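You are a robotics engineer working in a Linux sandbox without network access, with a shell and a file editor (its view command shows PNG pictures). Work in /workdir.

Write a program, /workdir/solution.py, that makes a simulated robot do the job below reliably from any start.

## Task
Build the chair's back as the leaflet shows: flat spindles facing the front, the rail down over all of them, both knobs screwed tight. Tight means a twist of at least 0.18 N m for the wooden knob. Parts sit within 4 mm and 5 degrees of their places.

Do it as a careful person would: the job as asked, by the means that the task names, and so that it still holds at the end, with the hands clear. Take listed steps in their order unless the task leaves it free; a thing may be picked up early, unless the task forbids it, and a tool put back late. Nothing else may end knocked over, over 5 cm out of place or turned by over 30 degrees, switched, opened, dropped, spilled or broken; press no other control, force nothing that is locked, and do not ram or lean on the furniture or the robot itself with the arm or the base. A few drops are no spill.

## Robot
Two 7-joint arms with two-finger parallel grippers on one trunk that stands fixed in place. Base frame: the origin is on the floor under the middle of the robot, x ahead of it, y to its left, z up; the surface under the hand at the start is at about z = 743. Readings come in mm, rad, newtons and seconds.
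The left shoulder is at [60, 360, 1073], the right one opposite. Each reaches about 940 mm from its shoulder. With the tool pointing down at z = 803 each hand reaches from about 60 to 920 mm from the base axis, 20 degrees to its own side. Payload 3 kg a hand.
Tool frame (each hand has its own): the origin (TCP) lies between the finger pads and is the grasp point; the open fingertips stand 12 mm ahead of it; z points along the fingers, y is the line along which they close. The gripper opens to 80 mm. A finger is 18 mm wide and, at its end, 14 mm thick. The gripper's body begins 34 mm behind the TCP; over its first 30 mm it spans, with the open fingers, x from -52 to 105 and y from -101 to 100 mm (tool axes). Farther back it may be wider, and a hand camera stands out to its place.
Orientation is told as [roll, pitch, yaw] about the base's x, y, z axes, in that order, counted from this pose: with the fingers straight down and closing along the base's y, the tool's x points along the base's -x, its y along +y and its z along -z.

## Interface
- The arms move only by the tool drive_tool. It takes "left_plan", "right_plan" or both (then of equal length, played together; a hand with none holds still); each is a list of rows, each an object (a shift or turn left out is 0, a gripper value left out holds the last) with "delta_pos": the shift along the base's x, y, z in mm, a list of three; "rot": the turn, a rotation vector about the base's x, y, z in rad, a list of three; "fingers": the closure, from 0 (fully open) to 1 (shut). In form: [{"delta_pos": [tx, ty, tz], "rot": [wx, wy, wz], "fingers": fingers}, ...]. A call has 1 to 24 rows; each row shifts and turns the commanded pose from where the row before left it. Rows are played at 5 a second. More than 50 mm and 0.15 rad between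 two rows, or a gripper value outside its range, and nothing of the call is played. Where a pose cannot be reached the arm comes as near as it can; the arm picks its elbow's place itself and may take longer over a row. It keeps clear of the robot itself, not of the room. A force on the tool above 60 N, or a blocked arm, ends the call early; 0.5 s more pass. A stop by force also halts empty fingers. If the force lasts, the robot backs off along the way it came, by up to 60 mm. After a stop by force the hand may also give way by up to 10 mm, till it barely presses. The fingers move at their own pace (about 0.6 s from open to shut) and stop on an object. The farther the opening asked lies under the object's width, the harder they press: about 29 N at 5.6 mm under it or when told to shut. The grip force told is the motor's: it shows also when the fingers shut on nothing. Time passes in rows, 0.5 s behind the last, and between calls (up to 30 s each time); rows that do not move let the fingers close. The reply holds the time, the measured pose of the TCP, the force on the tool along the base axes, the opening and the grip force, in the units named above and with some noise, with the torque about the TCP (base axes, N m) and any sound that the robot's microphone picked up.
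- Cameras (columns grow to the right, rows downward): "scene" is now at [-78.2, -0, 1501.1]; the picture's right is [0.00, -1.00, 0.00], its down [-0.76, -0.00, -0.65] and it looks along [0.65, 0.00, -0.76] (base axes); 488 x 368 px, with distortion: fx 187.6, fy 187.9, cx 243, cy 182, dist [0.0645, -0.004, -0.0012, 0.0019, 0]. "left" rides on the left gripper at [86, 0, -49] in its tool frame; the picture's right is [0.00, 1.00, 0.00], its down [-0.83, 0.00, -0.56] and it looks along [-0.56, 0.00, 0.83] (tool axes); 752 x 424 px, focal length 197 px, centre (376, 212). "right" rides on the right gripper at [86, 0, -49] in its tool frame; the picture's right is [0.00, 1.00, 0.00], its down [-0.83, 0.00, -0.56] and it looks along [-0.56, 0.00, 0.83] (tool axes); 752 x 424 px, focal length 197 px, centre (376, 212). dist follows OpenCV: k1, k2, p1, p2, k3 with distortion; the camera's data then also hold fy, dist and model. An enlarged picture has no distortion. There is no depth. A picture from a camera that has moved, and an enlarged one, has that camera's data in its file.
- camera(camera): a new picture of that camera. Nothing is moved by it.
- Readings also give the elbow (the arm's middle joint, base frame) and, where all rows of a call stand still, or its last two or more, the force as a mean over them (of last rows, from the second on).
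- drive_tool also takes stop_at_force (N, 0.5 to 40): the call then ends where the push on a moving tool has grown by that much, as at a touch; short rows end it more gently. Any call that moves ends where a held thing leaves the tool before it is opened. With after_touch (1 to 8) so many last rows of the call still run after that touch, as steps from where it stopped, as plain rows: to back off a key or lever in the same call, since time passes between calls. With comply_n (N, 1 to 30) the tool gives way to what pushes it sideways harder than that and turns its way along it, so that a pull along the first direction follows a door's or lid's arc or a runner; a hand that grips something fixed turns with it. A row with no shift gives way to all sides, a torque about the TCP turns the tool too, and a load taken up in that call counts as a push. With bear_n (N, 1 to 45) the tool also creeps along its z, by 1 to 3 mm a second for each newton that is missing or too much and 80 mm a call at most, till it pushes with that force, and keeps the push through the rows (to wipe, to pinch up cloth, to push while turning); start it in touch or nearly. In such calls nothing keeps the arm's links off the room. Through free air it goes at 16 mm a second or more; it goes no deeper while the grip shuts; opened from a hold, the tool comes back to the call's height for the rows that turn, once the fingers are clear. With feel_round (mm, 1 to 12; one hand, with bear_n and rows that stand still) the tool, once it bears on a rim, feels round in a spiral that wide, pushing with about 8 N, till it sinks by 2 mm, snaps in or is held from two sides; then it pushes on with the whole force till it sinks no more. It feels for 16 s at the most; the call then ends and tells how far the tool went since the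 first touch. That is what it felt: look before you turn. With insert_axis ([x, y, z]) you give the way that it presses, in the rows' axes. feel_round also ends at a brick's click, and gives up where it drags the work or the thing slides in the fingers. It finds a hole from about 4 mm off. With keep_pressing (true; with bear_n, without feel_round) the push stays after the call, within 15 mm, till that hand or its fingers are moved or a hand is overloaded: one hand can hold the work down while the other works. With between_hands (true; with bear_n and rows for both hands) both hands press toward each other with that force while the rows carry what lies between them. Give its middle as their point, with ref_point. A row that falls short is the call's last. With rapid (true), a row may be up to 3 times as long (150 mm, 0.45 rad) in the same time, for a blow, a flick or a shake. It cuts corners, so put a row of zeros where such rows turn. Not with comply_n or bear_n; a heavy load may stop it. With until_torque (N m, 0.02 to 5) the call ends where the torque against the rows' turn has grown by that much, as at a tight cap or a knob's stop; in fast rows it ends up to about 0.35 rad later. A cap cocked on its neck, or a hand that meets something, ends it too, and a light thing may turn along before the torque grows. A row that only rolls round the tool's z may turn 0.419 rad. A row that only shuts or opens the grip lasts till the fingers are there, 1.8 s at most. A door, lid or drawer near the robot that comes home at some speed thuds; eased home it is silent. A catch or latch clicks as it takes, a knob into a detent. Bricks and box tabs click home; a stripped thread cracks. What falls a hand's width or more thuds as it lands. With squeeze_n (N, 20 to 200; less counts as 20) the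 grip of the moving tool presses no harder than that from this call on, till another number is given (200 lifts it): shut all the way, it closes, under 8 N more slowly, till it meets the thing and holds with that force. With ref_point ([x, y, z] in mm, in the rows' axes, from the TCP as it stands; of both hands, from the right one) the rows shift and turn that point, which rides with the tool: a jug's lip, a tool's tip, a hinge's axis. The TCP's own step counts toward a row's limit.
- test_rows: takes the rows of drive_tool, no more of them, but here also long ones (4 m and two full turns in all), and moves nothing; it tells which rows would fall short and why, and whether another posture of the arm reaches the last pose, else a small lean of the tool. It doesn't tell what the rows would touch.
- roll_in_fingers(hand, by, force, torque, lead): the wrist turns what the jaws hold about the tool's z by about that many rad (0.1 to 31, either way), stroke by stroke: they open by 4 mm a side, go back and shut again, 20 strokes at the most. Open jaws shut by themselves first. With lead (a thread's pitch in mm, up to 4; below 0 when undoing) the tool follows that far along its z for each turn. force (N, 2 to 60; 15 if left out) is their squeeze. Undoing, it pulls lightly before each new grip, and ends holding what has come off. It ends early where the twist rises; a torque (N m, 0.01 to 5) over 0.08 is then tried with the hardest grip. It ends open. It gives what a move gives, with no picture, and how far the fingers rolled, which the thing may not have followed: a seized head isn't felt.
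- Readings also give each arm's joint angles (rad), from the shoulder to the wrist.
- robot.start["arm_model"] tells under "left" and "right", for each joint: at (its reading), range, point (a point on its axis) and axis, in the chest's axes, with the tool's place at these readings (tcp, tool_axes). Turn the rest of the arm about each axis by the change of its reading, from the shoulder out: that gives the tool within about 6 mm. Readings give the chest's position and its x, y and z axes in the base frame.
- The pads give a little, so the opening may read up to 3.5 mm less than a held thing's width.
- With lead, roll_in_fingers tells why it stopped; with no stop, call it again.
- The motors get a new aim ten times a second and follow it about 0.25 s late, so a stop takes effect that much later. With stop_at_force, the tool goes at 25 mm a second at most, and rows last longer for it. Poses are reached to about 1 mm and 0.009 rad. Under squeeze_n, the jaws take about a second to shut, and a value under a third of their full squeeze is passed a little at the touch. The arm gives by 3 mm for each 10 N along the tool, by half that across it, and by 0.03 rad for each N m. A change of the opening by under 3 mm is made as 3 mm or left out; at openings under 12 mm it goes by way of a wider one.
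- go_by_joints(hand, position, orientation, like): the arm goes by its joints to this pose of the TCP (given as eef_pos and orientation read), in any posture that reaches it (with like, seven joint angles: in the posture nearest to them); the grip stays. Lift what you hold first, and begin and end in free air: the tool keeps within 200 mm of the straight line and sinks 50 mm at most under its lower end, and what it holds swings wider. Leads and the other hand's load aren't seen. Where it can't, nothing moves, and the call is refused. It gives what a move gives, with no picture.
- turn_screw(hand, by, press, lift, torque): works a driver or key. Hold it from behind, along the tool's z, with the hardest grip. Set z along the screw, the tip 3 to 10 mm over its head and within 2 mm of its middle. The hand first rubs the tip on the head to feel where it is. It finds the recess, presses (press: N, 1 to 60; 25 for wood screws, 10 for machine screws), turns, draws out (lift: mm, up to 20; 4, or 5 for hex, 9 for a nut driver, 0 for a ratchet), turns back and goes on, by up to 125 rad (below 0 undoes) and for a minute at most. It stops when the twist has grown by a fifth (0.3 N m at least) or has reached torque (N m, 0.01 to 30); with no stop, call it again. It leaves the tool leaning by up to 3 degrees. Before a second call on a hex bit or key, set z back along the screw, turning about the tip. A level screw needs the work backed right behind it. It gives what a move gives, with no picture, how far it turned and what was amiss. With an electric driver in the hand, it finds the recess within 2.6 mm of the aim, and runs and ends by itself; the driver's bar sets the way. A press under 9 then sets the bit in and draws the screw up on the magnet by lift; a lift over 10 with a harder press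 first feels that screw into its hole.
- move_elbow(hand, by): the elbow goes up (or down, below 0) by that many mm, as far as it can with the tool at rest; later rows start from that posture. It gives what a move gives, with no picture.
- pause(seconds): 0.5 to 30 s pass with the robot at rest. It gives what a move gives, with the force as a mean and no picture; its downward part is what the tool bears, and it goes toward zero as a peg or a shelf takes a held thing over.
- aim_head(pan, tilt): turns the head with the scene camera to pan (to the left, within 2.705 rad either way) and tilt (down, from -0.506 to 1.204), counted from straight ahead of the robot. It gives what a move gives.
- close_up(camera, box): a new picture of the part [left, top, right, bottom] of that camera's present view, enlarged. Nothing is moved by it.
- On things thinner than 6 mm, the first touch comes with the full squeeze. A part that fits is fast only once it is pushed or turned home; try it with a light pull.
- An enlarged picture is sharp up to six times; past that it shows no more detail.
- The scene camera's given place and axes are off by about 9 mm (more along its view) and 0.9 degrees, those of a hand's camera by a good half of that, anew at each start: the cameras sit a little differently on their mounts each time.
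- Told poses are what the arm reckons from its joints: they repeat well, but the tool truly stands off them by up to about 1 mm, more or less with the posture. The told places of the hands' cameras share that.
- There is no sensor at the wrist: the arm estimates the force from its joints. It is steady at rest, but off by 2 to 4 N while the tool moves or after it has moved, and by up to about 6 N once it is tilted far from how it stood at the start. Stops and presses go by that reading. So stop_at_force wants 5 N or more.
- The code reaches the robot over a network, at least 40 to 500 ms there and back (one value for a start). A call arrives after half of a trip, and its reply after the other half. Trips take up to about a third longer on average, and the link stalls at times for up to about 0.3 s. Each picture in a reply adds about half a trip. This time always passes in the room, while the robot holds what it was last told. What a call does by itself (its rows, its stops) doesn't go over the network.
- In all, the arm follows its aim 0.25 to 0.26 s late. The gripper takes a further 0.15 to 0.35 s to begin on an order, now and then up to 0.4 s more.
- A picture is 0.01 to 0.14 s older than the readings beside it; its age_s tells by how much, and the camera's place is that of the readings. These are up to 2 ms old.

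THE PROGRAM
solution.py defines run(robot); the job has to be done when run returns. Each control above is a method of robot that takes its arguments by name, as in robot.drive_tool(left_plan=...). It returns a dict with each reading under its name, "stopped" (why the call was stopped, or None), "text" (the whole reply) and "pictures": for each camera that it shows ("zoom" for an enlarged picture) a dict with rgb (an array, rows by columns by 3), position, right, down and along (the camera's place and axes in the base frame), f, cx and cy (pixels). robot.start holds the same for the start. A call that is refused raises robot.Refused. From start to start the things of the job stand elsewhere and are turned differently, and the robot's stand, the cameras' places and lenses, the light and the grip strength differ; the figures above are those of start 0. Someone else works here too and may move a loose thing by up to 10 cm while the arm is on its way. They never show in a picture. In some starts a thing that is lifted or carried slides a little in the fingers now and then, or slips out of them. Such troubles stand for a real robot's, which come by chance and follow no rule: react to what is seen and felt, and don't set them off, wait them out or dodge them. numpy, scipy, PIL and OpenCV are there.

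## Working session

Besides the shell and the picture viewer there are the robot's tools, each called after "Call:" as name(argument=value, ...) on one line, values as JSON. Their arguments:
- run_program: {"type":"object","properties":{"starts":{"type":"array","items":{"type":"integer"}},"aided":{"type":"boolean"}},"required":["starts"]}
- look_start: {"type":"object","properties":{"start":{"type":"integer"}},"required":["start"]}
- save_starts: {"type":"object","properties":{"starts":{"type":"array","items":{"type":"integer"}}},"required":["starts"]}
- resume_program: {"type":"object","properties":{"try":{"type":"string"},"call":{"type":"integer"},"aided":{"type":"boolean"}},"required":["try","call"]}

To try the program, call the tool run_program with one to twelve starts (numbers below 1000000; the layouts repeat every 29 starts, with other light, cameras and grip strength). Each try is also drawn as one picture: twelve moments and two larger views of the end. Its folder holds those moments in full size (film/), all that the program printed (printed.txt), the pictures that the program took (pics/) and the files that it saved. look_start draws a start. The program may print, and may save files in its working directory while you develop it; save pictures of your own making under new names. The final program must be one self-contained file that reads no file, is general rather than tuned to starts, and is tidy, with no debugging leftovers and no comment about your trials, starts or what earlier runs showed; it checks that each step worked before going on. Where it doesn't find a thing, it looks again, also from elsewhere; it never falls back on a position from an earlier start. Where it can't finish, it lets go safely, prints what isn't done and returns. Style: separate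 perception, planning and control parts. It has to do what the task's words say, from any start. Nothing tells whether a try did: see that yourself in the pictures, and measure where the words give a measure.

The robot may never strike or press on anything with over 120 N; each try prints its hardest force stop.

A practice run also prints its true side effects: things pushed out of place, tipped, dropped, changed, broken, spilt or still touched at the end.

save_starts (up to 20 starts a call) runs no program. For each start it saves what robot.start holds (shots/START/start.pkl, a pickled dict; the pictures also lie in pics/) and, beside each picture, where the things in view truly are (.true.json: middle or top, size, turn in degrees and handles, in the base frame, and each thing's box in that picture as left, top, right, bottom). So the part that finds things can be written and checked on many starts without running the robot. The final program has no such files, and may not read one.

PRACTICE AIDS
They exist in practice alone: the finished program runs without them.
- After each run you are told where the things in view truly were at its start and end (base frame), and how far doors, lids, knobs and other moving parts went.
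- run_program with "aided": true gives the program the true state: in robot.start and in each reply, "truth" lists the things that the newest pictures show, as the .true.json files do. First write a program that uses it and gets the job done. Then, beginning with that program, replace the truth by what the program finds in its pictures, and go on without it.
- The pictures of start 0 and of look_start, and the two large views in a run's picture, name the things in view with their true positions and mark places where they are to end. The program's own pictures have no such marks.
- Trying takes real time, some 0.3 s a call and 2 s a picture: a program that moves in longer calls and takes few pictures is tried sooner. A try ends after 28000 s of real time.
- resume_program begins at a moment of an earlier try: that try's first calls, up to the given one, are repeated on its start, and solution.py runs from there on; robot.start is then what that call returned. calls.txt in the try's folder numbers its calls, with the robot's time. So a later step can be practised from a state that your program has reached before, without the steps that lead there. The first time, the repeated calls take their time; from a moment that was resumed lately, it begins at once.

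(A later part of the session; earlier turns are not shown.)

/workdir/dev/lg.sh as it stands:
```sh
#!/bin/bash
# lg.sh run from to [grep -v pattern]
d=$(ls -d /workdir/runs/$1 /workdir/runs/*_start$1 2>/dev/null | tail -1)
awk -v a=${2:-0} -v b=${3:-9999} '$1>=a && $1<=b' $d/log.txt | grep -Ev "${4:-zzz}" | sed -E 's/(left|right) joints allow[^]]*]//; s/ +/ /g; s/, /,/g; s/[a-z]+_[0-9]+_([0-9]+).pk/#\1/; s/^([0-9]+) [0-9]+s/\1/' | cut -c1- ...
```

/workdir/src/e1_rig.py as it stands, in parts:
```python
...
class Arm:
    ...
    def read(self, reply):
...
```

Call:
run_program(starts=[0,1,9,19,24,7,12,2,4,15,16,23])

```text
start 0: the program ran to its end; ended at 657 s after 438 calls; force stops 0; side effects: none; picture: runs/016_start0/film.png
truly, at the start (base frame, mm): chair seat middle [500.0, -1.0, 860.0], turned 5.0 degrees; round spindle middle [462.0, -317.0, 847.0], turned -77.0 degrees; flat spindle middle [649.0, -274.0, 847.0], turned -101.0 degrees; round spindle middle [509.0, -306.0, 847.0], turned -77.0 degrees; flat spindle middle [696.0, -264.0, 847.0], turned -77.0 degrees; round spindle middle [555.0, -296.0, 847.0], turned -77.0 degrees; flat spindle middle [743.0, -253.0, 847.0], turned -53.0 degrees; round spindle middle [602.0, -285.0, 847.0], turned -77.0 degrees; top rail middle [503.0, 271.0, 761.0], turned 2.0 degrees; wooden knob middle [389.0, 404.0, 757.0], turned 12.0 degrees; wooden knob middle [613.0, 407.0, 757.0], turned -67.0 degrees; spindle block middle [602.0, -285.0, 760.0], turned 13.0 degrees; leaflet middle [844.0, 435.0, 876.0], turned -90.0 degrees
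truly, at the end (base frame, mm): chair seat middle [500.0, -1.0, 860.0], turned 5.0 degrees; round spindle middle [357.0, 115.0, 847.0], turned -85.0 degrees; flat spindle middle [400.0, 131.0, 847.0], turned -175.0 degrees; round spindle middle [620.0, 138.0, 847.0], turned -25.0 degrees; flat spindle middle [487.0, 149.0, 847.0], turned 5.0 degrees; round spindle middle [443.0, 143.0, 847.0], turned -86.0 degrees; flat spindle middle [576.0, 147.0, 847.0], turned 6.0 degrees; round spindle middle [531.0, 150.0, 847.0], turned -85.0 degrees; top rail middle [489.0, 122.0, 946.0], turned 5.0 degrees; wooden knob middle [313.0, 93.0, 978.0], turned -25.0 degrees; wooden knob middle [668.0, 123.0, 978.0], turned -92.0 degrees
Looking again: the flat spindle has slipped out of the right hand.
The chair's back is built.

start 1: the program ran to its end; ended at 808 s after 595 calls; force stops 0; side effects: none; picture: runs/016_start1/film.png
truly, at the start (base frame, mm): chair seat middle [617.0, -65.0, 859.0], turned -95.0 degrees; round spindle middle [547.0, -385.0, 847.0], turned -83.0 degrees; flat spindle middle [738.0, -363.0, 847.0], turned -107.0 degrees; round spindle middle [595.0, -379.0, 847.0], turned -83.0 degrees; flat spindle middle [785.0, -357.0, 847.0], turned -83.0 degrees; round spindle middle [642.0, -374.0, 847.0], turned -83.0 degrees; flat spindle middle [833.0, -351.0, 847.0], turned -59.0 degrees; round spindle middle [690.0, -368.0, 847.0], turned -83.0 degrees; top rail middle [643.0, 241.0, 761.0], turned -1.0 degrees; wooden knob middle [569.0, 361.0, 757.0], turned -80.0 degrees; wooden knob middle [702.0, 333.0, 757.0], turned -90.0 degrees; spindle block middle [690.0, -368.0, 760.0], turned 7.0 degrees
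truly, at the end (base frame, mm): chair seat middle [615.0, -62.0, 859.0], turned -96.0 degrees; round spindle middle [756.0, 55.0, 847.0], turned -82.0 degrees; flat spindle middle [764.0, -78.0, 847.0], turned -95.0 degrees; round spindle middle [766.0, -34.0, 847.0], turned -82.0 degrees; flat spindle middle [744.0, -165.0, 847.0], turned -96.0 degrees; round spindle middle [757.0, -122.0, 847.0], turned -82.0 degrees; flat spindle middle [764.0, 10.0, 847.0], turned 85.0 degrees; round spindle middle [727.0, -207.0, 847.0], turned -82.0 degrees; top rail middle [737.0, -75.0, 946.0], turned -96.0 degrees; wooden knob middle [703.0, -251.0, 978.0], turned 71.0 degrees; wooden knob middle [743.0, 103.0, 978.0], turned -142.0 degrees
Looking again: the knob has not come tight.
Looking again: the knob has not come tight.
Looking again: a move fell short (out of reach).
Looking again: the knob has not come tight.
Looking again: the knob has not come tight.
The chair's back is built.

start 9: the program ran to its end; ended at 918 s after 627 calls; force stops 0; side effects: none; picture: runs/016_start9/film.png
truly, at the start (base frame, mm): chair seat middle [527.0, 176.0, 850.0], turned -179.0 degrees; round spindle middle [310.0, -63.0, 838.0], turned -101.0 degrees; flat spindle middle [498.0, -101.0, 838.0], turned -125.0 degrees; round spindle middle [357.0, -73.0, 838.0], turned -101.0 degrees; flat spindle middle [545.0, -110.0, 838.0], turned -101.0 degrees; round spindle middle [404.0, -82.0, 838.0], turned -101.0 degrees; flat spindle middle [838.0, 31.0, 739.0], turned 44.0 degrees; round spindle middle [451.0, -91.0, 838.0], turned -101.0 degrees; top rail middle [528.0, 511.0, 751.0], turned 170.0 degrees; wooden knob middle [542.0, 660.0, 747.0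], turned -93.0 degrees; wooden knob middle [514.0, 611.0, 747.0], turned -96.0 degrees
truly, at the end (base frame, mm): chair seat middle [542.0, 152.0, 850.0], turned 175.0 degrees; round spindle middle [399.0, 37.0, 838.0], turned -94.0 degrees; flat spindle middle [442.0, 20.0, 838.0], turned 174.0 degrees; round spindle middle [662.0, 14.0, 838.0], turned -36.0 degrees; flat spindle middle [529.0, 2.0, 838.0], turned 174.0 degrees; round spindle middle [573.0, 1.0, 838.0], turned -109.0 degrees; flat spindle middle [617.0, 5.0, 838.0], turned -3.0 degrees; round spindle middle [485.0, 9.0, 838.0], turned -108.0 degrees; top rail middle [531.0, 29.0, 936.0], turned 175.0 degrees; wooden knob middle [710.0, 28.0, 968.0], turned -143.0 degrees; wooden knob middle [355.0, 59.0, 968.0], turned -104.0 degrees
Looking again: the round spindle has slipped out of the right hand.
Looking again: the left hand has missed the top rail.
Looking again: the left hand has missed the knob.
Looking again: the left hand has missed the knob.
Looking again: the left hand has missed the knob.
Looking again: the knob has not come tight.
The chair's back is built.

start 19: the program ran to its end; ended at 1036 s after 516 calls; force stops 0; side effects: none; picture: runs/016_start19/film.png
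truly, at the start (base frame, mm): chair seat middle [754.0, -23.0, 865.0], turned 176.0 degrees; round spindle middle [368.0, -252.0, 852.0], turned -98.0 degrees; flat spindle middle [558.0, -279.0, 852.0], turned -122.0 degrees; round spindle middle [415.0, -259.0, 852.0], turned -98.0 degrees; flat spindle middle [605.0, -286.0, 852.0], turned -98.0 degrees; round spindle middle [463.0, -266.0, 852.0], turned -98.0 degrees; flat spindle middle [653.0, -293.0, 852.0], turned -74.0 degrees; round spindle middle [510.0, -273.0, 852.0], turned -98.0 degrees; top rail middle [572.0, 253.0, 766.0], turned -4.0 degrees; wooden knob middle [529.0, 431.0, 762.0], turned 100.0 degrees; wooden knob middle [653.0, 374.0, 762.0], turned -82.0 degrees; spindle block middle [510.0, -273.0, 765.0], turned -8.0 degrees; leaflet middle [931.0, 383.0, 881.0], turned -96.0 degrees
truly, at the end (base frame, mm): chair seat middle [717.0, -34.0, 865.0], turned 172.0 degrees; round spindle middle [831.0, -179.0, 852.0], turned -38.0 degrees; flat spindle middle [786.0, -185.0, 852.0], turned 172.0 degrees; round spindle middle [741.0, -187.0, 852.0], turned -112.0 degrees; flat spindle middle [611.0, -161.0, 852.0], turned -8.0 degrees; round spindle middle [569.0, -143.0, 852.0], turned -128.0 degrees; flat spindle middle [697.0, -183.0, 852.0], turned -7.0 degrees; round spindle middle [654.0, -175.0, 852.0], turned -113.0 degrees; top rail middle [701.0, -156.0, 951.0], turned 172.0 degrees; wooden knob middle [879.0, -166.0, 983.0], turned 128.0 degrees; wooden knob middle [526.0, -118.0, 983.0], turned -125.0 degrees
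The chair's back is built.

start 24: the program ran to its end; ended at 716 s after 480 calls; force stops 0; side effects: none; picture: runs/016_start24/film.png
truly, at the start (base frame, mm): chair seat middle [623.0, -184.0, 854.0], turned 176.0 degrees; round spindle middle [239.0, -398.0, 842.0], turned -99.0 degrees; flat spindle middle [429.0, -427.0, 842.0], turned -123.0 degrees; round spindle middle [287.0, -405.0, 842.0], turned -99.0 degrees; flat spindle middle [477.0, -434.0, 842.0], turned -99.0 degrees; round spindle middle [334.0, -412.0, 842.0], turned -99.0 degrees; flat spindle middle [577.0, -510.0, 751.0], turned 56.0 degrees; round spindle middle [382.0, -420.0, 842.0], turned -99.0 degrees; top rail middle [462.0, 119.0, 755.0], turned -10.0 degrees; wooden knob middle [450.0, 262.0, 751.0], turned -119.0 degrees; wooden knob middle [639.0, 263.0, 751.0], turned -120.0 degrees; spindle block middle [382.0, -420.0, 755.0], turned -9.0 degrees
truly, at the end (base frame, mm): chair seat middle [622.0, -184.0, 854.0], turned 176.0 degrees; round spindle middle [746.0, -319.0, 842.0], turned -94.0 degrees; flat spindle middle [613.0, -334.0, 842.0], turned 177.0 degrees; round spindle middle [657.0, -334.0, 842.0], turned -108.0 degrees; flat spindle middle [526.0, -318.0, 842.0], turned 176.0 degrees; round spindle middle [569.0, -328.0, 842.0], turned -64.0 degrees; flat spindle middle [701.0, -329.0, 842.0], turned 177.0 degrees; round spindle middle [483.0, -303.0, 842.0], turned -108.0 degrees; top rail middle [615.0, -307.0, 940.0], turned 176.0 degrees; wooden knob middle [438.0, -282.0, 972.0], turned -151.0 degrees; wooden knob middle [793.0, -304.0, 972.0], turned 117.0 degrees
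The chair's back is built.

start 7: the program ran to its end; ended at 786 s after 482 calls; force stops 0; side effects: none; picture: runs/016_start7/film.png
truly, at the start (base frame, mm): chair seat middle [602.0, 31.0, 851.0], turned -83.0 degrees; round spindle middle [452.0, -336.0, 839.0], turned -76.0 degrees; flat spindle middle [638.0, -288.0, 839.0], turned -100.0 degrees; round spindle middle [499.0, -324.0, 839.0], turned -76.0 degrees; flat spindle middle [685.0, -276.0, 839.0], turned -76.0 degrees; round spindle middle [545.0, -312.0, 839.0], turned -76.0 degrees; flat spindle middle [708.0, -332.0, 741.0], turned 118.0 degrees; round spindle middle [592.0, -300.0, 839.0], turned -76.0 degrees; top rail middle [566.0, 323.0, 753.0], turned 2.0 degrees; wooden knob middle [419.0, 410.0, 749.0], turned 124.0 degrees; wooden knob middle [552.0, 466.0, 749.0], turned -98.0 degrees; spindle block middle [592.0, -300.0, 752.0], turned 14.0 degrees; leaflet middle [877.0, 446.0, 868.0], turned -85.0 degrees
truly, at the end (base frame, mm): chair seat middle [601.0, 31.0, 851.0], turned -83.0 degrees; round spindle middle [711.0, 179.0, 839.0], turned -78.0 degrees; flat spindle middle [750.0, 51.0, 839.0], turned -81.0 degrees; round spindle middle [742.0, 94.0, 839.0], turned -101.0 degrees; flat spindle middle [752.0, -38.0, 839.0], turned -82.0 degrees; round spindle middle [754.0, 7.0, 839.0], turned -92.0 degrees; flat spindle middle [729.0, 137.0, 839.0], turned -82.0 degrees; round spindle middle [745.0, -83.0, 839.0], turned -69.0 degrees; top rail middle [724.0, 47.0, 938.0], turned -83.0 degrees; wooden knob middle [732.0, -131.0, 970.0], turned -28.0 degrees; wooden knob middle [687.0, 222.0, 970.0], turned -139.0 degrees
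Looking again: the flat spindle has slipped out of the left hand.
Looking again: the round spindle has slipped out of the left hand.
The chair's back is built.

start 12: the program ran to its end; ended at 753 s after 548 calls; force stops 0; side effects: none; picture: runs/016_start12/film.png
truly, at the start (base frame, mm): chair seat middle [448.0, -39.0, 858.0], turned 90.0 degrees; round spindle middle [283.0, -321.0, 846.0], turned -86.0 degrees; flat spindle middle [474.0, -308.0, 846.0], turned -110.0 degrees; round spindle middle [331.0, -317.0, 846.0], turned -86.0 degrees; flat spindle middle [522.0, -305.0, 846.0], turned -86.0 degrees; round spindle middle [379.0, -314.0, 846.0], turned -86.0 degrees; flat spindle middle [634.0, -304.0, 747.0], turned 170.0 degrees; round spindle middle [427.0, -311.0, 846.0], turned -86.0 degrees; top rail middle [430.0, 237.0, 759.0], turned 2.0 degrees; wooden knob middle [374.0, 369.0, 755.0], turned -90.0 degrees; wooden knob middle [491.0, 413.0, 755.0], turned -25.0 degrees; leaflet middle [793.0, 367.0, 874.0], turned -89.0 degrees; spindle block middle [427.0, -311.0, 759.0], turned 4.0 degrees
truly, at the end (base frame, mm): chair seat middle [450.0, -48.0, 858.0], turned 90.0 degrees; round spindle middle [323.0, 84.0, 846.0], turned -89.0 degrees; flat spindle middle [310.0, -136.0, 846.0], turned -90.0 degrees; round spindle middle [302.0, -4.0, 846.0], turned -78.0 degrees; flat spindle middle [300.0, -48.0, 846.0], turned -90.0 degrees; round spindle middle [322.0, -180.0, 846.0], turned -34.0 degrees; flat spindle middle [310.0, 40.0, 846.0], turned -91.0 degrees; round spindle middle [302.0, -92.0, 846.0], turned -77.0 degrees; top rail middle [327.0, -48.0, 944.0], turned 90.0 degrees; wooden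 knob middle [341.0, -226.0, 976.0], turned -177.0 degrees; wooden knob middle [341.0, 130.0, 976.0], turned -66.0 degrees
Looking again: the flat spindle has slipped out of the right hand.
Looking again: the flat spindle has slipped out of the right hand.
Looking again: the round spindle has slipped out of the right hand.
Looking again: the left hand has missed the top rail.
Looking again: the knob has not come tight.
The chair's back is built.

start 2: the program ran to its end; ended at 400 s after 295 calls; force stops 1, the hardest at 111 N; side effects: none; picture: runs/016_start2/film.png
truly, at the start (base frame, mm): chair seat middle [425.0, -68.0, 849.0], turned -4.0 degrees; round spindle middle [252.0, -364.0, 837.0], turned -91.0 degrees; flat spindle middle [444.0, -367.0, 837.0], turned -115.0 degrees; round spindle middle [300.0, -365.0, 837.0], turned -91.0 degrees; flat spindle middle [492.0, -367.0, 837.0], turned -91.0 degrees; round spindle middle [348.0, -365.0, 837.0], turned -91.0 degrees; flat spindle middle [625.0, -449.0, 738.0], turned -64.0 degrees; round spindle middle [396.0, -366.0, 837.0], turned -91.0 degrees; top rail middle [418.0, 201.0, 750.0], turned -3.0 degrees; wooden knob middle [331.0, 290.0, 746.0], turned 40.0 degrees; wooden knob middle [504.0, 350.0, 746.0], turned -85.0 degrees; spindle block middle [396.0, -366.0, 750.0], turned -1.0 degrees; leaflet middle [801.0, 345.0, 865.0], turned -90.0 degrees
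truly, at the end (base frame, mm): chair seat middle [394.0, -152.0, 849.0], turned -13.0 degrees; round spindle middle [470.0, -18.0, 837.0], turned -91.0 degrees; flat spindle middle [428.0, -6.0, 837.0], turned -10.0 degrees; round spindle middle [384.0, 2.0, 837.0], turned -92.0 degrees; flat spindle middle [339.0, 4.0, 837.0], turned -11.0 degrees; round spindle middle [294.0, 2.0, 837.0], turned -57.0 degrees; flat spindle middle [511.0, -35.0, 837.0], turned 170.0 degrees; round spindle middle [551.0, -57.0, 837.0], turned -47.0 degrees; top rail middle [422.0, -32.0, 935.0], turned -13.0 degrees; wooden knob middle [331.0, 290.0, 746.0], turned 40.0 degrees; wooden knob middle [504.0, 350.0, 746.0], turned -85.0 degrees
Looking again: the right hand has missed the flat spindle.
Looking again: the top rail or its place does not show.
Looking again: the seat does not show.
Looking again: the seat does not show.
Looking again: the seat does not show.
Looking again: the seat does not show.
Looking again: the seat does not show.
Not done: 1 x top rail, 2 x knob.

start 4: the program ran to its end; ended at 2199 s after 1524 calls; force stops 0; side effects: none; picture: runs/016_start4/film.png
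truly, at the start (base frame, mm): chair seat middle [467.0, -48.0, 854.0], turned -94.0 degrees; round spindle middle [317.0, -307.0, 841.0], turned -99.0 degrees; flat spindle middle [506.0, -336.0, 841.0], turned -123.0 degrees; round spindle middle [364.0, -314.0, 841.0], turned -99.0 degrees; flat spindle middle [554.0, -343.0, 841.0], turned -99.0 degrees; round spindle middle [412.0, -321.0, 841.0], turned -99.0 degrees; flat spindle middle [694.0, -346.0, 743.0], turned -5.0 degrees; round spindle middle [459.0, -328.0, 841.0], turned -99.0 degrees; top rail middle [567.0, 248.0, 755.0], turned -8.0 degrees; wooden knob middle [360.0, 364.0, 751.0], turned 165.0 degrees; wooden knob middle [595.0, 371.0, 751.0], turned -106.0 degrees; spindle block middle [459.0, -328.0, 754.0], turned -9.0 degrees; leaflet middle [898.0, 328.0, 870.0], turned -96.0 degrees
truly, at the end (base frame, mm): chair seat middle [467.0, -46.0, 854.0], turned -94.0 degrees; round spindle middle [603.0, 77.0, 841.0], turned -79.0 degrees; flat spindle middle [613.0, 33.0, 841.0], turned 90.0 degrees; round spindle middle [617.0, -12.0, 841.0], turned -79.0 degrees; flat spindle middle [601.0, -143.0, 841.0], turned -93.0 degrees; round spindle middle [612.0, -99.0, 841.0], turned -94.0 degrees; flat spindle middle [617.0, -56.0, 841.0], turned 89.0 degrees; round spindle middle [586.0, -186.0, 841.0], turned -94.0 degrees; top rail middle [590.0, -54.0, 940.0], turned -94.0 degrees; wooden knob middle [565.0, -231.0, 972.0], turned -12.0 degrees; wooden knob middle [588.0, 125.0, 972.0], turned -131.0 degrees
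Looking again: the flat spindle has slipped out of the right hand.
Looking again: the flat spindle has slipped out of the right hand.
Looking again: the flat spindle has slipped out of the left hand.
Looking again: the flat spindle has slipped out of the left hand.
Looking again: the knob has not come tight.
The chair's back is built.

start 15: the program ran to its end; ended at 674 s after 378 calls; force stops 0; side effects: none; picture: runs/016_start15/film.png
truly, at the start (base frame, mm): chair seat middle [604.0, -90.0, 861.0], turned -93.0 degrees; round spindle middle [435.0, -398.0, 849.0], turned -110.0 degrees; flat spindle middle [615.0, -465.0, 849.0], turned -134.0 degrees; round spindle middle [480.0, -415.0, 849.0], turned -110.0 degrees; flat spindle middle [660.0, -481.0, 849.0], turned -110.0 degrees; round spindle middle [525.0, -431.0, 849.0], turned -110.0 degrees; flat spindle middle [705.0, -498.0, 849.0], turned -86.0 degrees; round spindle middle [570.0, -448.0, 849.0], turned -110.0 degrees; top rail middle [613.0, 191.0, 763.0], turned -6.0 degrees; wooden knob middle [564.0, 310.0, 759.0], turned -69.0 degrees; wooden knob middle [663.0, 275.0, 759.0], turned 61.0 degrees; spindle block middle [570.0, -448.0, 762.0], turned -20.0 degrees
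truly, at the end (base frame, mm): chair seat middle [603.0, -87.0, 861.0], turned -94.0 degrees; round spindle middle [739.0, 36.0, 849.0], turned -108.0 degrees; flat spindle middle [748.0, -9.0, 849.0], turned -92.0 degrees; round spindle middle [753.0, -53.0, 849.0], turned -94.0 degrees; flat spindle middle [753.0, -97.0, 849.0], turned -92.0 degrees; round spindle middle [747.0, -141.0, 849.0], turned -94.0 degrees; flat spindle middle [737.0, -184.0, 849.0], turned -93.0 degrees; round spindle middle [721.0, -227.0, 849.0], turned -109.0 degrees; top rail middle [725.0, -95.0, 948.0], turned -94.0 degrees; wooden knob middle [700.0, -272.0, 980.0], turned 117.0 degrees; wooden knob middle [724.0, 83.0, 980.0], turned 41.0 degrees
The chair's back is built.

start 16: the program ran to its end; ended at 863 s after 489 calls; force stops 0; side effects: none; picture: runs/016_start16/film.png
truly, at the start (base frame, mm): chair seat middle [659.0, -115.0, 853.0], turned 8.0 degrees; round spindle middle [373.0, -403.0, 841.0], turned -86.0 degrees; flat spindle middle [565.0, -389.0, 841.0], turned -110.0 degrees; round spindle middle [421.0, -399.0, 841.0], turned -86.0 degrees; flat spindle middle [612.0, -386.0, 841.0], turned -86.0 degrees; round spindle middle [469.0, -396.0, 841.0], turned -86.0 degrees; flat spindle middle [660.0, -383.0, 841.0], turned -62.0 degrees; round spindle middle [517.0, -393.0, 841.0], turned -86.0 degrees; top rail middle [534.0, 209.0, 755.0], turned -3.0 degrees; wooden knob middle [486.0, 306.0, 751.0], turned -105.0 degrees; wooden knob middle [598.0, 341.0, 751.0], turned -75.0 degrees
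truly, at the end (base frame, mm): chair seat middle [660.0, -117.0, 853.0], turned 8.0 degrees; round spindle middle [773.0, 27.0, 841.0], turned -172.0 degrees; flat spindle middle [553.0, 9.0, 841.0], turned 9.0 degrees; round spindle middle [683.0, 35.0, 841.0], turned -82.0 degrees; flat spindle middle [728.0, 34.0, 841.0], turned 9.0 degrees; round spindle middle [512.0, -9.0, 841.0], turned -67.0 degrees; flat spindle middle [639.0, 32.0, 841.0], turned 9.0 degrees; round spindle middle [596.0, 23.0, 841.0], turned -82.0 degrees; top rail middle [643.0, 5.0, 940.0], turned 8.0 degrees; wooden knob middle [469.0, -34.0, 972.0], turned -157.0 degrees; wooden knob middle [821.0, 15.0, 972.0], turned 133.0 degrees
The chair's back is built.

start 23: the program ran to its end; ended at 316 s after 212 calls; force stops 0; side effects: none; picture: runs/016_start23/film.png
truly, at the start (base frame, mm): chair seat middle [534.0, -135.0, 864.0], turned 93.0 degrees; round spindle middle [376.0, -432.0, 852.0], turned -94.0 degrees; flat spindle middle [568.0, -447.0, 852.0], turned -118.0 degrees; round spindle middle [424.0, -436.0, 852.0], turned -94.0 degrees; flat spindle middle [616.0, -451.0, 852.0], turned -94.0 degrees; round spindle middle [472.0, -440.0, 852.0], turned -94.0 degrees; flat spindle middle [855.0, -315.0, 753.0], turned 23.0 degrees; round spindle middle [520.0, -444.0, 852.0], turned -94.0 degrees; top rail middle [592.0, 157.0, 765.0], turned -2.0 degrees; wooden knob middle [409.0, 260.0, 761.0], turned -115.0 degrees; wooden knob middle [613.0, 240.0, 761.0], turned -87.0 degrees; spindle block middle [520.0, -444.0, 765.0], turned -4.0 degrees; leaflet middle [918.0, 233.0, 880.0], turned -89.0 degrees
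truly, at the end (base frame, mm): chair seat middle [534.0, -135.0, 864.0], turned 93.0 degrees; round spindle middle [400.0, -11.0, 852.0], turned -102.0 degrees; flat spindle middle [400.0, -231.0, 852.0], turned -85.0 degrees; round spindle middle [415.0, -274.0, 852.0], turned -72.0 degrees; flat spindle middle [384.0, -144.0, 852.0], turned -85.0 degrees; round spindle middle [390.0, -188.0, 852.0], turned -72.0 degrees; flat spindle middle [389.0, -55.0, 852.0], turned -88.0 degrees; round spindle middle [384.0, -100.0, 852.0], turned -72.0 degrees; top rail middle [592.0, 157.0, 765.0], turned -2.0 degrees; wooden knob middle [409.0, 260.0, 761.0], turned -115.0 degrees; wooden knob middle [613.0, 240.0, 761.0], turned -87.0 degrees
Looking again: there is no free path.
Looking again: there is no free path.
Looking again: there is no free path.
Looking again: there is no free path.
Looking again: there is no free path.
Not done: 1 x top rail, 2 x knob.
```

```bash
cd /workdir; for s in 0 1 9 19 24 7 12 2 4 15 16 23; do echo -n "$s:$(tail -1 runs/016_start$s/log.txt | sed 's/.*real//') "; done; echo; grep -n TROUBLE runs/016_start2/log.txt | head -3; n=$(grep TROUBLE runs/016_start2/log.txt | head -1 | cut -d' ' -f1); bash dev/lg.sh 016_start2 $((n-12)) $((n)); n=$(grep 'TAKE.*rail' runs/016_start2/log.txt | head -1 | cut -d' ' -f1);  bash dev/lg.sh 016_start2 $n 999
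```

```text
0: 1498 cpu 142 1: 1697 cpu 138 9: 2045 cpu 253 19: 2160 cpu 100 24: 1716 cpu 133 7: 1679 cpu 172 12: 1610 cpu 140 2: 872 cpu 101 4: 5337 cpu 220 15: 1348 cpu 71 16: 1829 cpu 75 23: 711 cpu 101 
9:47 74s TROUBLE the right hand has missed the flat spindle
154:260 370s TROUBLE the top rail or its place does not show
156:266 370s TROUBLE the seat does not show
40 follow True 0.82/3146 [-0.2,-0.2,0.0,0.0,0.0,0.0]
40 stock None missing [] sel bll ros0 ros1 ros2 ros3 fls4 fls5 knl knl ral fll #2 18cpu
40 se[435.0,80.5,767.9,-4.2,0.0] bl[395.5,-367.2,768.3,-0.7,0.0] kn[503.6,348.9,732.9,0.0,0.0] kn[331.0,288.4,733.1,0.0,0.0] ra[418.6,226.2,733.1,-2.6,0.0] fl[708.9,-409.8,739.4,-64.5,90.0]
40 TAKE right flat loose None None [666,-430,746,25,0,9] at 48 w 11.6
44 locate flat True 0.89/216 [-0.8,0.9,-1.0,0.0,0.3,0.0] #3
46 . stop r[665,-430,756,26,0,9] z755.7 o23.5 F[2,-2,1] T0.11 stopped in row 1 (right hand): the force on the tool changed by as much as was asked; the commanded pose now lies on the row's l
47 TROUBLE the right hand has missed the flat spindle
205 locate flat True 0.90/91 [0.4,1.1,-0.4,0.2,0.3,-0.6] #43
205 TAKE left rail loose None None [419,227,755,-3,0,0] at 23 w 26.0
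208 locate rail True 0.85/223 [-1.8,0.0,0.9,0.0,0.0,0.1] #44
210 . stop l[417,227,754,-3,0,0] z753.6 o49.9 F[0,1,1] T0.08 
211 . l[417,227,754,-3,0,0] z753.8 o26.1 F[0,1,2] T0.12 
212 PUT left rail fitted 0 [435,82,942,-4,0,0] 941.5
217 inhand rail True 0.71/485 [1.2,1.6,2.3,0.2,0.3,0.5] 3 #45
219 . stop l[433,80,978,-4,0,-1] z977.6 o26.1 F[-4,1,-2] T0.1 stopped in row 3 (left hand): the force on the tool changed by as much as was asked; the commanded pose now lies on the row's li
220 . bear feel inse l[433,82,938,-4,-1,1] z937.9 o26.1 F[-1,0,0] T-0.05 the left tool went since the first touch: [0.0,1.8,-39.0] stopped in row 3 (left hand): it sank and bears again,or is
220 lower rail True [-1.5,1.6,-1.4,-1.2,1.8,0.9]
221 . l[433,82,938,-4,-1,1] z938.1 o50.2 F[-1,0,4] T-0.03 
224 locate rail True 0.72/157 [-4.2,-0.9,0.1,0.0,0.0,0.2] #46
224 -> standing [430.8,81.1,918.6,-4.0,0.0]
224 TAKE left rail standing seat 0 [431,81,942,-4,0,0] at 23 w 26.0
225 . l[431,81,992,-4,0,0] z991.9 o50.2 F[0,1,4] T-0.06 
227 locate rail True 0.76/155 [-1.1,-0.1,0.2,0.0,0.0,0.2] #47
229 . stop l[430,81,942,-4,0,0] z942.0 o50.2 F[-1,2,2] T-0.02 
230 . l[430,82,942,-3,0,0] z942.5 o26.1 F[0,4,4] T0.27 
231 PUT left rail fitted 0 [435,82,942,-4,0,0] 941.5
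236 inhand rail True 0.69/437 [4.3,1.3,-2.5,0.1,5.7,-0.4] 3 #48
241 inhand rail True 0.70/475 [0.4,0.0,-0.1,0.1,0.0,-0.1] 3 #49
243 . stop l[428,81,967,-4,-1,-6] z966.7 o26.1 F[-2,4,2] T0.27 stopped in row 4 (left hand): the force on the tool changed by as much as was asked; the commanded pose now lies on the row's l
244 . bear feel inse l[429,83,943,-3,-1,-3] z942.8 o26.1 F[-2,2,-1] T0.11 the left tool went since the first touch: [0.9,1.6,-23.8] stopped in row 3 (left hand): it sank and bears again,or i
244 lower rail True [-0.5,1.5,-1.1,-0.6,3.0,0.5]
245 . l[429,82,943,-3,-1,-3] z942.9 o50.2 F[-2,2,2] T0.07 
248 locate rail True 0.74/150 [-5.5,-0.9,0.1,0.0,0.0,0.5] #50
248 -> standing [429.5,81.2,918.6,-3.8,0.0]
248 TAKE left rail standing seat 0 [430,81,942,-4,0,0] at 23 w 26.0
249 . l[429,81,992,-4,0,0] z991.6 o50.2 F[0,1,3] T-0.03 
251 locate rail True 0.76/151 [-1.4,-0.3,0.2,0.0,0.0,0.2] #51
253 . stop l[428,81,941,-4,0,0] z941.4 o50.2 F[0,2,3] T0.16 
254 . l[428,82,942,-3,0,0] z941.9 o26.1 F[0,5,4] T0.23 
255 PUT left rail fitted 0 [435,82,942,-4,0,0] 941.5
260 TROUBLE the top rail or its place does not show
266 follow False 0.33/1098 [0.0,0.0,0.0,0.0,0.0,0.0]
266 TROUBLE the seat does not show
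272 follow False 0.34/1097 [0.0,0.0,0.0,0.0,0.0,0.0]
272 TROUBLE the seat does not show
278 follow False 0.33/1101 [0.0,0.0,0.0,0.0,0.0,0.0]
278 TROUBLE the seat does not show
284 follow False 0.33/1102 [0.0,0.0,0.0,0.0,0.0,0.0]
284 TROUBLE the seat does not show
290 follow False 0.34/1104 [0.0,0.0,0.0,0.0,0.0,0.0]
290 TROUBLE the seat does not show
290 PUT left rail loose None [437,-67,792,-34,0,0] 791.5
291 . l[416,-5,969,-12,1,0] z968.6 o26.4 F[0,2,-15] T0.72 stops so far: 1,the hardest at 111 N stopped in row 7 (left hand): the force on the tool passed its limit at 111 N (the readings are
291 go failed left [437,-67,824,-34,0,0] at [416,-5,969,-12,1,0] [1.34,0.03,-0.54,2.32,0.0,0.8,0.58]
292 . stop l[418,-5,968,-12,0,0] z968.2 o26.1 F[2,0,-16] T0.34 stops so far: 1,the hardest at 111 N stopped in row 1 (left hand): the force on the tool changed by as much as was asked; the c
293 . l[417,-5,969,-12,0,-1] z969.1 o50.2 F[-1,-1,1] T-0.04 stops so far: 1,the hardest at 111 N
294 . l[415,-4,966,-13,0,0] z966.5 o50.2 F[0,-1,2] T0.0 stops so far: 1,the hardest at 111 N
295 . l[420,600,1227,-64,0,-23] z1227.4 o80.0 F[-2,1,3] T0.07 stops so far: 1,the hardest at 111 N
295 END sel bll rof rof rof rof flf flf knl knl flf real 872 cpu 101
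```

View /workdir/runs/016_start2/film.png

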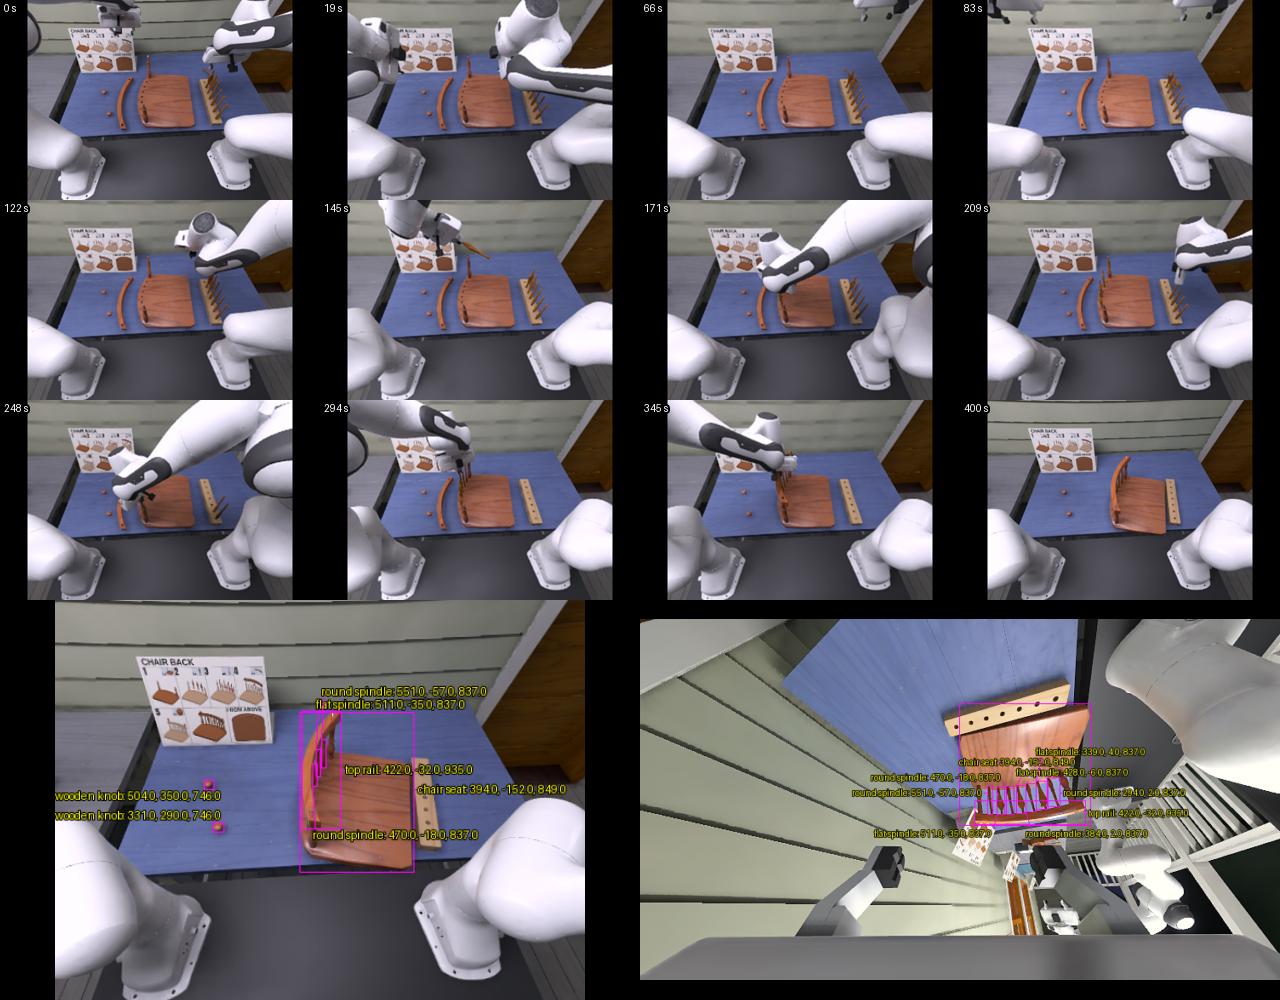

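```bash
cd /workdir && cat > dev/tw.sh <<'E'
#!/bin/bash
# last strokes of each screwing
for d in "$@"; do echo "== $d"; awk '/SCREW/{printf "\n%s %s %s sw%s:",$1,$4,$9$10,$11; n=0; on=1; tot=0} on&&/twist/{split($4,a,"/"); tot+=a[1]; if(a[1]<0.3) printf " %s",a[2]; else if (a[2]>0.18 || st) printf " [%.0f %s%s]",tot,a[2],st?"S":""; st=0} on&&/stopped/{st=1} on&&/heard/{printf " HEARD"} on&&/locate knob/{printf " (%s %s %s%s%s)",$5,substr($6,1,4),$7,$8,$9} on&&/follow|TROUBLE|END/{printf " %s",$3; on=0}' /workdir/runs/$d/log.txt | grep .; done
E
bash dev/tw.sh 016_start{0,1,9,19,24,7,12,4,15,16}
```

```text
== 016_start0
249 left 0,0] sw1.9: (True 0.92 [-0.1,0.2,0.4,) [38 0.24] 0.32 0.38 (True 0.91 [-0.3,0.5,-0.2,) follow
343 left 0,0] sw1.9: (True 0.90 [0.2,0.3,-0.4,) 0.05 0.34 0.29 0.33 0.31 0.35 (True 0.87 [-0.7,0.8,0.2,) follow
== 016_start1
238 left 0,0] sw1.9: (True 0.92 [0.0,0.2,0.3,) [38 0.05S] 0.05 0.51 0.52 (True 0.92 [-0.5,2.2,0.1,) TROUBLE
318 left 0,0] sw1.9: (True 0.91 [-1.3,-2.2,-0.2,) -0.48 0.17 1.05 (True 0.90 [-0.3,1.8,-0.2,) TROUBLE
358 left 0,0] sw1.9: (True 0.91 [0.1,-2.1,0.3,) -0.61 0.98 1.05 (True 0.88 [0.1,0.5,-0.2,) follow
415 right 0,0] sw1.9: TROUBLE
435 right 0,0] sw1.9: (True 0.80 [3.5,0.0,-2.4,) [38 -0.05S] 0.46 0.37 (True 0.91 [1.8,0.5,-0.3,) TROUBLE
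513 right 0,0] sw1.9: (True 0.86 [-1.3,-0.1,0.9,) -0.73 0.91 1.08 (True 0.91 [1.9,1.0,-1.2,) TROUBLE
553 right 0,0] sw1.9: (True 0.89 [-2.5,-1.5,0.6,) -0.44 1.11 0.94 (True 0.92 [0.5,0.3,-0.0,) follow
== 016_start9
414 left 0,0] sw1.9: (True 0.90 [-0.1,0.1,0.6,) [38 -0.13S] 0.48 0.47 (True 0.90 [-0.2,1.2,-0.2,) follow
508 left 0,0] sw1.9: (True 0.92 [0.3,0.3,-0.0,) [38 -0.34S] 0.40 0.65 (True 0.88 [-0.4,0.3,0.2,) TROUBLE
584 left 0,0] sw1.9: (True 0.91 [1.8,-2.5,-0.5,) -0.39 0.54 0.56 (True 0.90 [0.0,0.4,0.1,) follow
== 016_start19
227 right 0,0] sw1.9: (True 0.94 [0.3,-1.8,0.4,) -0.07 0.28 0.42 (True 0.93 [-1.0,-0.6,-0.3,) follow
342 right 0,-29] sw0.7: (True 0.88 [-0.8,1.4,-1.0,) [14 0.20] 0.14 0.01 0.02 [27 0.26] 0.00 0.08 -0.04 [38 -0.38S] 0.11 0.31 0.35 (True 0.90 [-0.7,0.7,-0.3,) follow
== 016_start24
232 right 0,0] sw1.9: (True 0.94 [-0.2,0.2,0.3,) 0.26 0.32 0.26 0.32 0.30 0.27 0.30 0.30 (True 0.93 [-0.1,-0.5,0.2,) follow
351 right 0,0] sw1.9: (True 0.94 [0.1,-0.8,-0.6,) [41 -0.23S] 0.21 0.05 0.09 0.06 -0.12 0.35 0.00 0.29 0.28 0.15 0.26 0.10 0.27 (True 0.93 [0.2,-1.0,-0.6,) follow
== 016_start7
306 left 0,0] sw1.9: (True 0.93 [-0.2,0.6,0.2,) [38 -0.40S] 0.00 0.73 (True 0.93 [-0.2,0.7,-0.2,) follow
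398 right 0,0] sw1.9: (True 0.86 [1.5,-0.6,0.3,) [41 0.06S] 0.13 0.60 (True 0.90 [0.7,-0.4,-0.3,) follow
== 016_start12
336 left 0,0] sw1.9: (True 0.94 [0.2,-0.5,-0.6,) [38 -0.35S] 0.55 0.63 (True 0.91 [-0.1,0.3,0.6,) follow
430 right 0,0] sw1.9: (True 0.94 [0.9,-1.7,1.2,) [38 -0.23S] 0.52 0.62 (True 0.92 [0.9,-3.1,-0.5,) TROUBLE
506 left 0,0] sw1.9: (True 0.91 [-0.8,5.7,-1.0,) -0.54 0.82 0.94 (True 0.91 [-0.6,0.4,0.2,) follow
== 016_start4
376 left 0,0] sw1.9: (True 0.93 [0.4,-0.5,-1.1,) [38 0.19] 0.05 0.14 0.15 0.08 0.12 0.08 0.11 0.10 -0.17 0.23 0.17 0.09 0.15 0.11 0.18 0.11 0.06 -0.15 0.08 0.07 0.12 0.03 0.06 [45 0.27] 0.05 0.11 0.18 -0.03 0.03 [48 -0.10S] 0.10 0.08 0.09 0.10 0.14 0.12 0.15 0.08 -0.11 0.21 0.09 0.17 0.20 0.03 0.12 0.00 0.00 0.18 0.07 0.09 0.11 0.10 0.15 0.11 0.01 -0.18 0.17 0.06 0.11 0.17 0.14 0.03 0.10 0.21 0.06 0.13 -0.03 -0.04 0.13 0.20 0.10 0.11 0.20 0.15 0.17 0.14 -0.23 0.17 0.15 0.15 0.09 0.11 0.17 0.12 0.14 0.14 0.15 0.10 0.02 0.05 -0.19 0.12 0.07 0.04 0.08 -0.21 0.11 0.07 0.12 0.14 0.13 0.10 0.09 0.14 -0.17 0.12 0.13 0.15 0.17 0.06 0.10 0.16 0.09 -0.19 0.07 0.05 0.05 [70 -0.04S] 0.06 0.12 0.12 0.10 0.11 0.17 0.15 0.18 [72 -0.26S] 0.21 0.10 0.07 0.13 0.13 0.11 0.11 0.16 -0.16 0.18 0.12 0.15 0.19 0.10 0.08 0.18 0.10 [78 -0.13S] 0.16 0.12 0.13 0.08 0.17 0.07 0.17 0.14 -0.13 0.16 0.14 0.17 0.15 0.11 0.11 0.06 0.19 -0.20 0.12 0.05 0.20 0.04 0.11 0.13 0.04 0.13 TROUBLE
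1139 left 0,0] sw1.9: (True 0.92 [-1.1,0.8,-0.1,) -0.27 0.09 0.20 0.13 0.15 0.09 0.15 0.14 0.19 -0.21 0.18 0.05 0.12 0.18 0.15 0.06 0.11 0.14 0.19 0.10 0.13 0.15 0.22 0.17 0.15 0.18 -0.29 0.13 0.23 0.19 0.22 0.14 0.14 0.11 0.20 -0.22 0.14 0.20 0.19 0.12 0.07 0.17 0.23 0.20 -0.11 0.20 0.06 0.11 0.09 0.26 0.25 0.13 0.14 -0.06 0.17 0.26 0.24 0.26 0.13 0.19 0.20 0.17 (True 0.90 [0.3,1.2,0.2,) follow
1442 right 0,0] sw1.9: (True 0.94 [1.7,-0.2,-0.7,) [38 0.20] 0.38 0.31 (True 0.91 [1.2,1.3,0.2,) follow
== 016_start15
205 left 0,0] sw1.9: (True 0.91 [0.1,0.3,0.1,) [38 -0.24S] 0.43 0.48 (True 0.92 [-0.9,0.8,-0.1,) follow
298 right 0,0] sw1.9: (True 0.92 [0.7,-0.5,-1.3,) [38 -0.18S] 0.38 0.48 (True 0.91 [0.0,0.5,-0.7,) follow
== 016_start16
213 right 0,0] sw1.9: (True 0.91 [0.9,-0.6,0.2,) [38 0.18S] 0.46 0.41 (True 0.91 [1.0,-2.0,-0.1,) follow
307 left 0,-29] sw0.7: (True 0.87 [0.7,-0.7,-0.0,) [21 0.24] 0.05 0.03 0.11 [35 0.23] 0.10 0.04 0.08 0.21 -0.03 0.02 [38 0.75S] 1.13 1.09 (True 0.89 [0.0,-0.1,-0.0,) follow
```

```bash
cd /workdir && cat > dev/kn.py <<'E'
import re,sys,numpy as np
def ana(run,knobs):
    L=open(f'/workdir/runs/{run}/log.txt').read().split('\n'); cur=None; res={}; last=None
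    for l in L:
        m=re.search(r'TAKE \w+ knob loose None None \[(-?\d+), (-?\d+)',l)
        if m: cur=int(np.argmin([np.hypot(int(m[1])-k[0],int(m[2])-k[1]) for k in knobs]))
        m=re.search(r'-> fitted \[.*, .*, .*, (.*), .*\]',l)
        if m and cur is not None: res[cur]=[float(m[1]),[]]
        m=re.search(r'twist (.*)/(.*)',l)
        if m and float(m[1])<.3: res[cur][1].append(float(m[2]))
    for c,(y,t) in res.items():
        k=knobs[c]; print(run,c,'extra %.2f rad'%np.radians((k[2]+y-k[3]+90)%360-90),'read %.2f'%np.mean(t[-2:]))
if __name__=='__main__':
  for s,k in {0:[(389,404,12,-25),(613,407,-67,-92)],1:[(569,361,-80,71),(702,333,-90,-142)],9:[(542,660,-93,-143),(514,611,-96,-104)],19:[(529,431,100,128),(653,374,-82,-125)],24:[(450,262,-119,-151),(639,263,-120,117)],7:[(419,410,124,-28),(552,466,-98,-139)],12:[(374,369,-90,-177),(491,413,-25,-66)],4:[(360,364,165,-12),(595,371,-106,-131)],15:[(564,310,-69,117),(663,275,61,41)],16:[(486,306,-105,-157),(598,341,-75,133)]}.items(): ana(f'016_start{s}',k)
E
python3 dev/kn.py; grep -m3 -A3 'SCREW' runs/016_start4/log.txt | cut -c1-130; cat runs/016_start4/printed.txt | tail -5 | cut -c1-300; sed -n '400,403p' runs/016_start4/calls.txt | cut -c1-250
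```

```text
016_start0 1 extra 0.26 rad read 0.35
016_start0 0 extra 0.21 rad read 0.33
016_start1 1 extra 0.83 rad read 1.02
016_start1 0 extra 0.93 rad read 1.02
016_start9 1 extra 0.32 rad read 0.47
016_start9 0 extra 0.53 rad read 0.55
016_start19 1 extra 0.35 rad read 0.35
016_start19 0 extra 0.43 rad read 0.33
016_start24 0 extra 0.24 rad read 0.30
016_start24 1 extra 0.25 rad read 0.18
016_start7 1 extra 0.58 rad read 0.36
016_start7 0 extra 0.43 rad read 0.36
016_start12 1 extra 0.47 rad read 0.59
016_start12 0 extra 0.74 rad read 0.88
016_start4 1 extra 0.37 rad read 0.18
016_start4 0 extra 0.15 rad read 0.34
016_start15 1 extra 0.30 rad read 0.45
016_start15 0 extra 0.35 rad read 0.43
016_start16 0 extra 0.52 rad read 0.43
016_start16 1 extra 0.96 rad read 1.11
376 578s SCREW left [586, 125, 984, -69, 0, 0] 1.9
377 580s      . l[586,126,1030,-69,0,0] z1029.6 o41.4 F[1,0,0] T0.01 
379 580s    locate knob True 0.93/167 [0.4, -0.5, -1.1, 0.0, 0.0, 0.0] loc_379_68.pk
380 582s      . stop l[586,124,984,-69,0,0] z983.9 o41.4 F[-1,1,1] T0.14 
--
1139 1642s SCREW left [588, 125, 977, -69, 0, 0] 1.9
1143 1655s    locate knob True 0.92/167 [-1.1, 0.8, -0.1, 0.0, 0.0, 0.0] loc_1143_70.pk
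1144 1658s      . stop l[587,126,978,-68,0,0] z978.3 o42.1 F[-2,1,-1] T0.11 
1147 1662s      . rapi unti l[587,125,977,28,0,0] z977.4 o29.2 F[0,2,0] T-0.44 stopped in row 3 (left hand): the torque grew by th
--
1442 2052s SCREW right [566, -230, 984, 59, 0, 0] 1.9
1446 2061s    locate knob True 0.94/170 [1.7, -0.2, -0.7, 0.0, 0.0, 0.0] loc_1446_77.pk
1447 2064s      . stop r[564,-231,984,59,0,0] z983.6 o41.9 F[0,-1,0] T0.03 
1451 2071s    twist 3.80/0.00
Looking again: the flat spindle has slipped out of the right hand.
Looking again: the flat spindle has slipped out of the left hand.
Looking again: the flat spindle has slipped out of the left hand.
Looking again: the knob has not come tight.
The chair's back is built.
400 625.8 s drive_tool
401 628.5 s drive_tool
402 630.2 s drive_tool
403 633.3 s drive_tool
```

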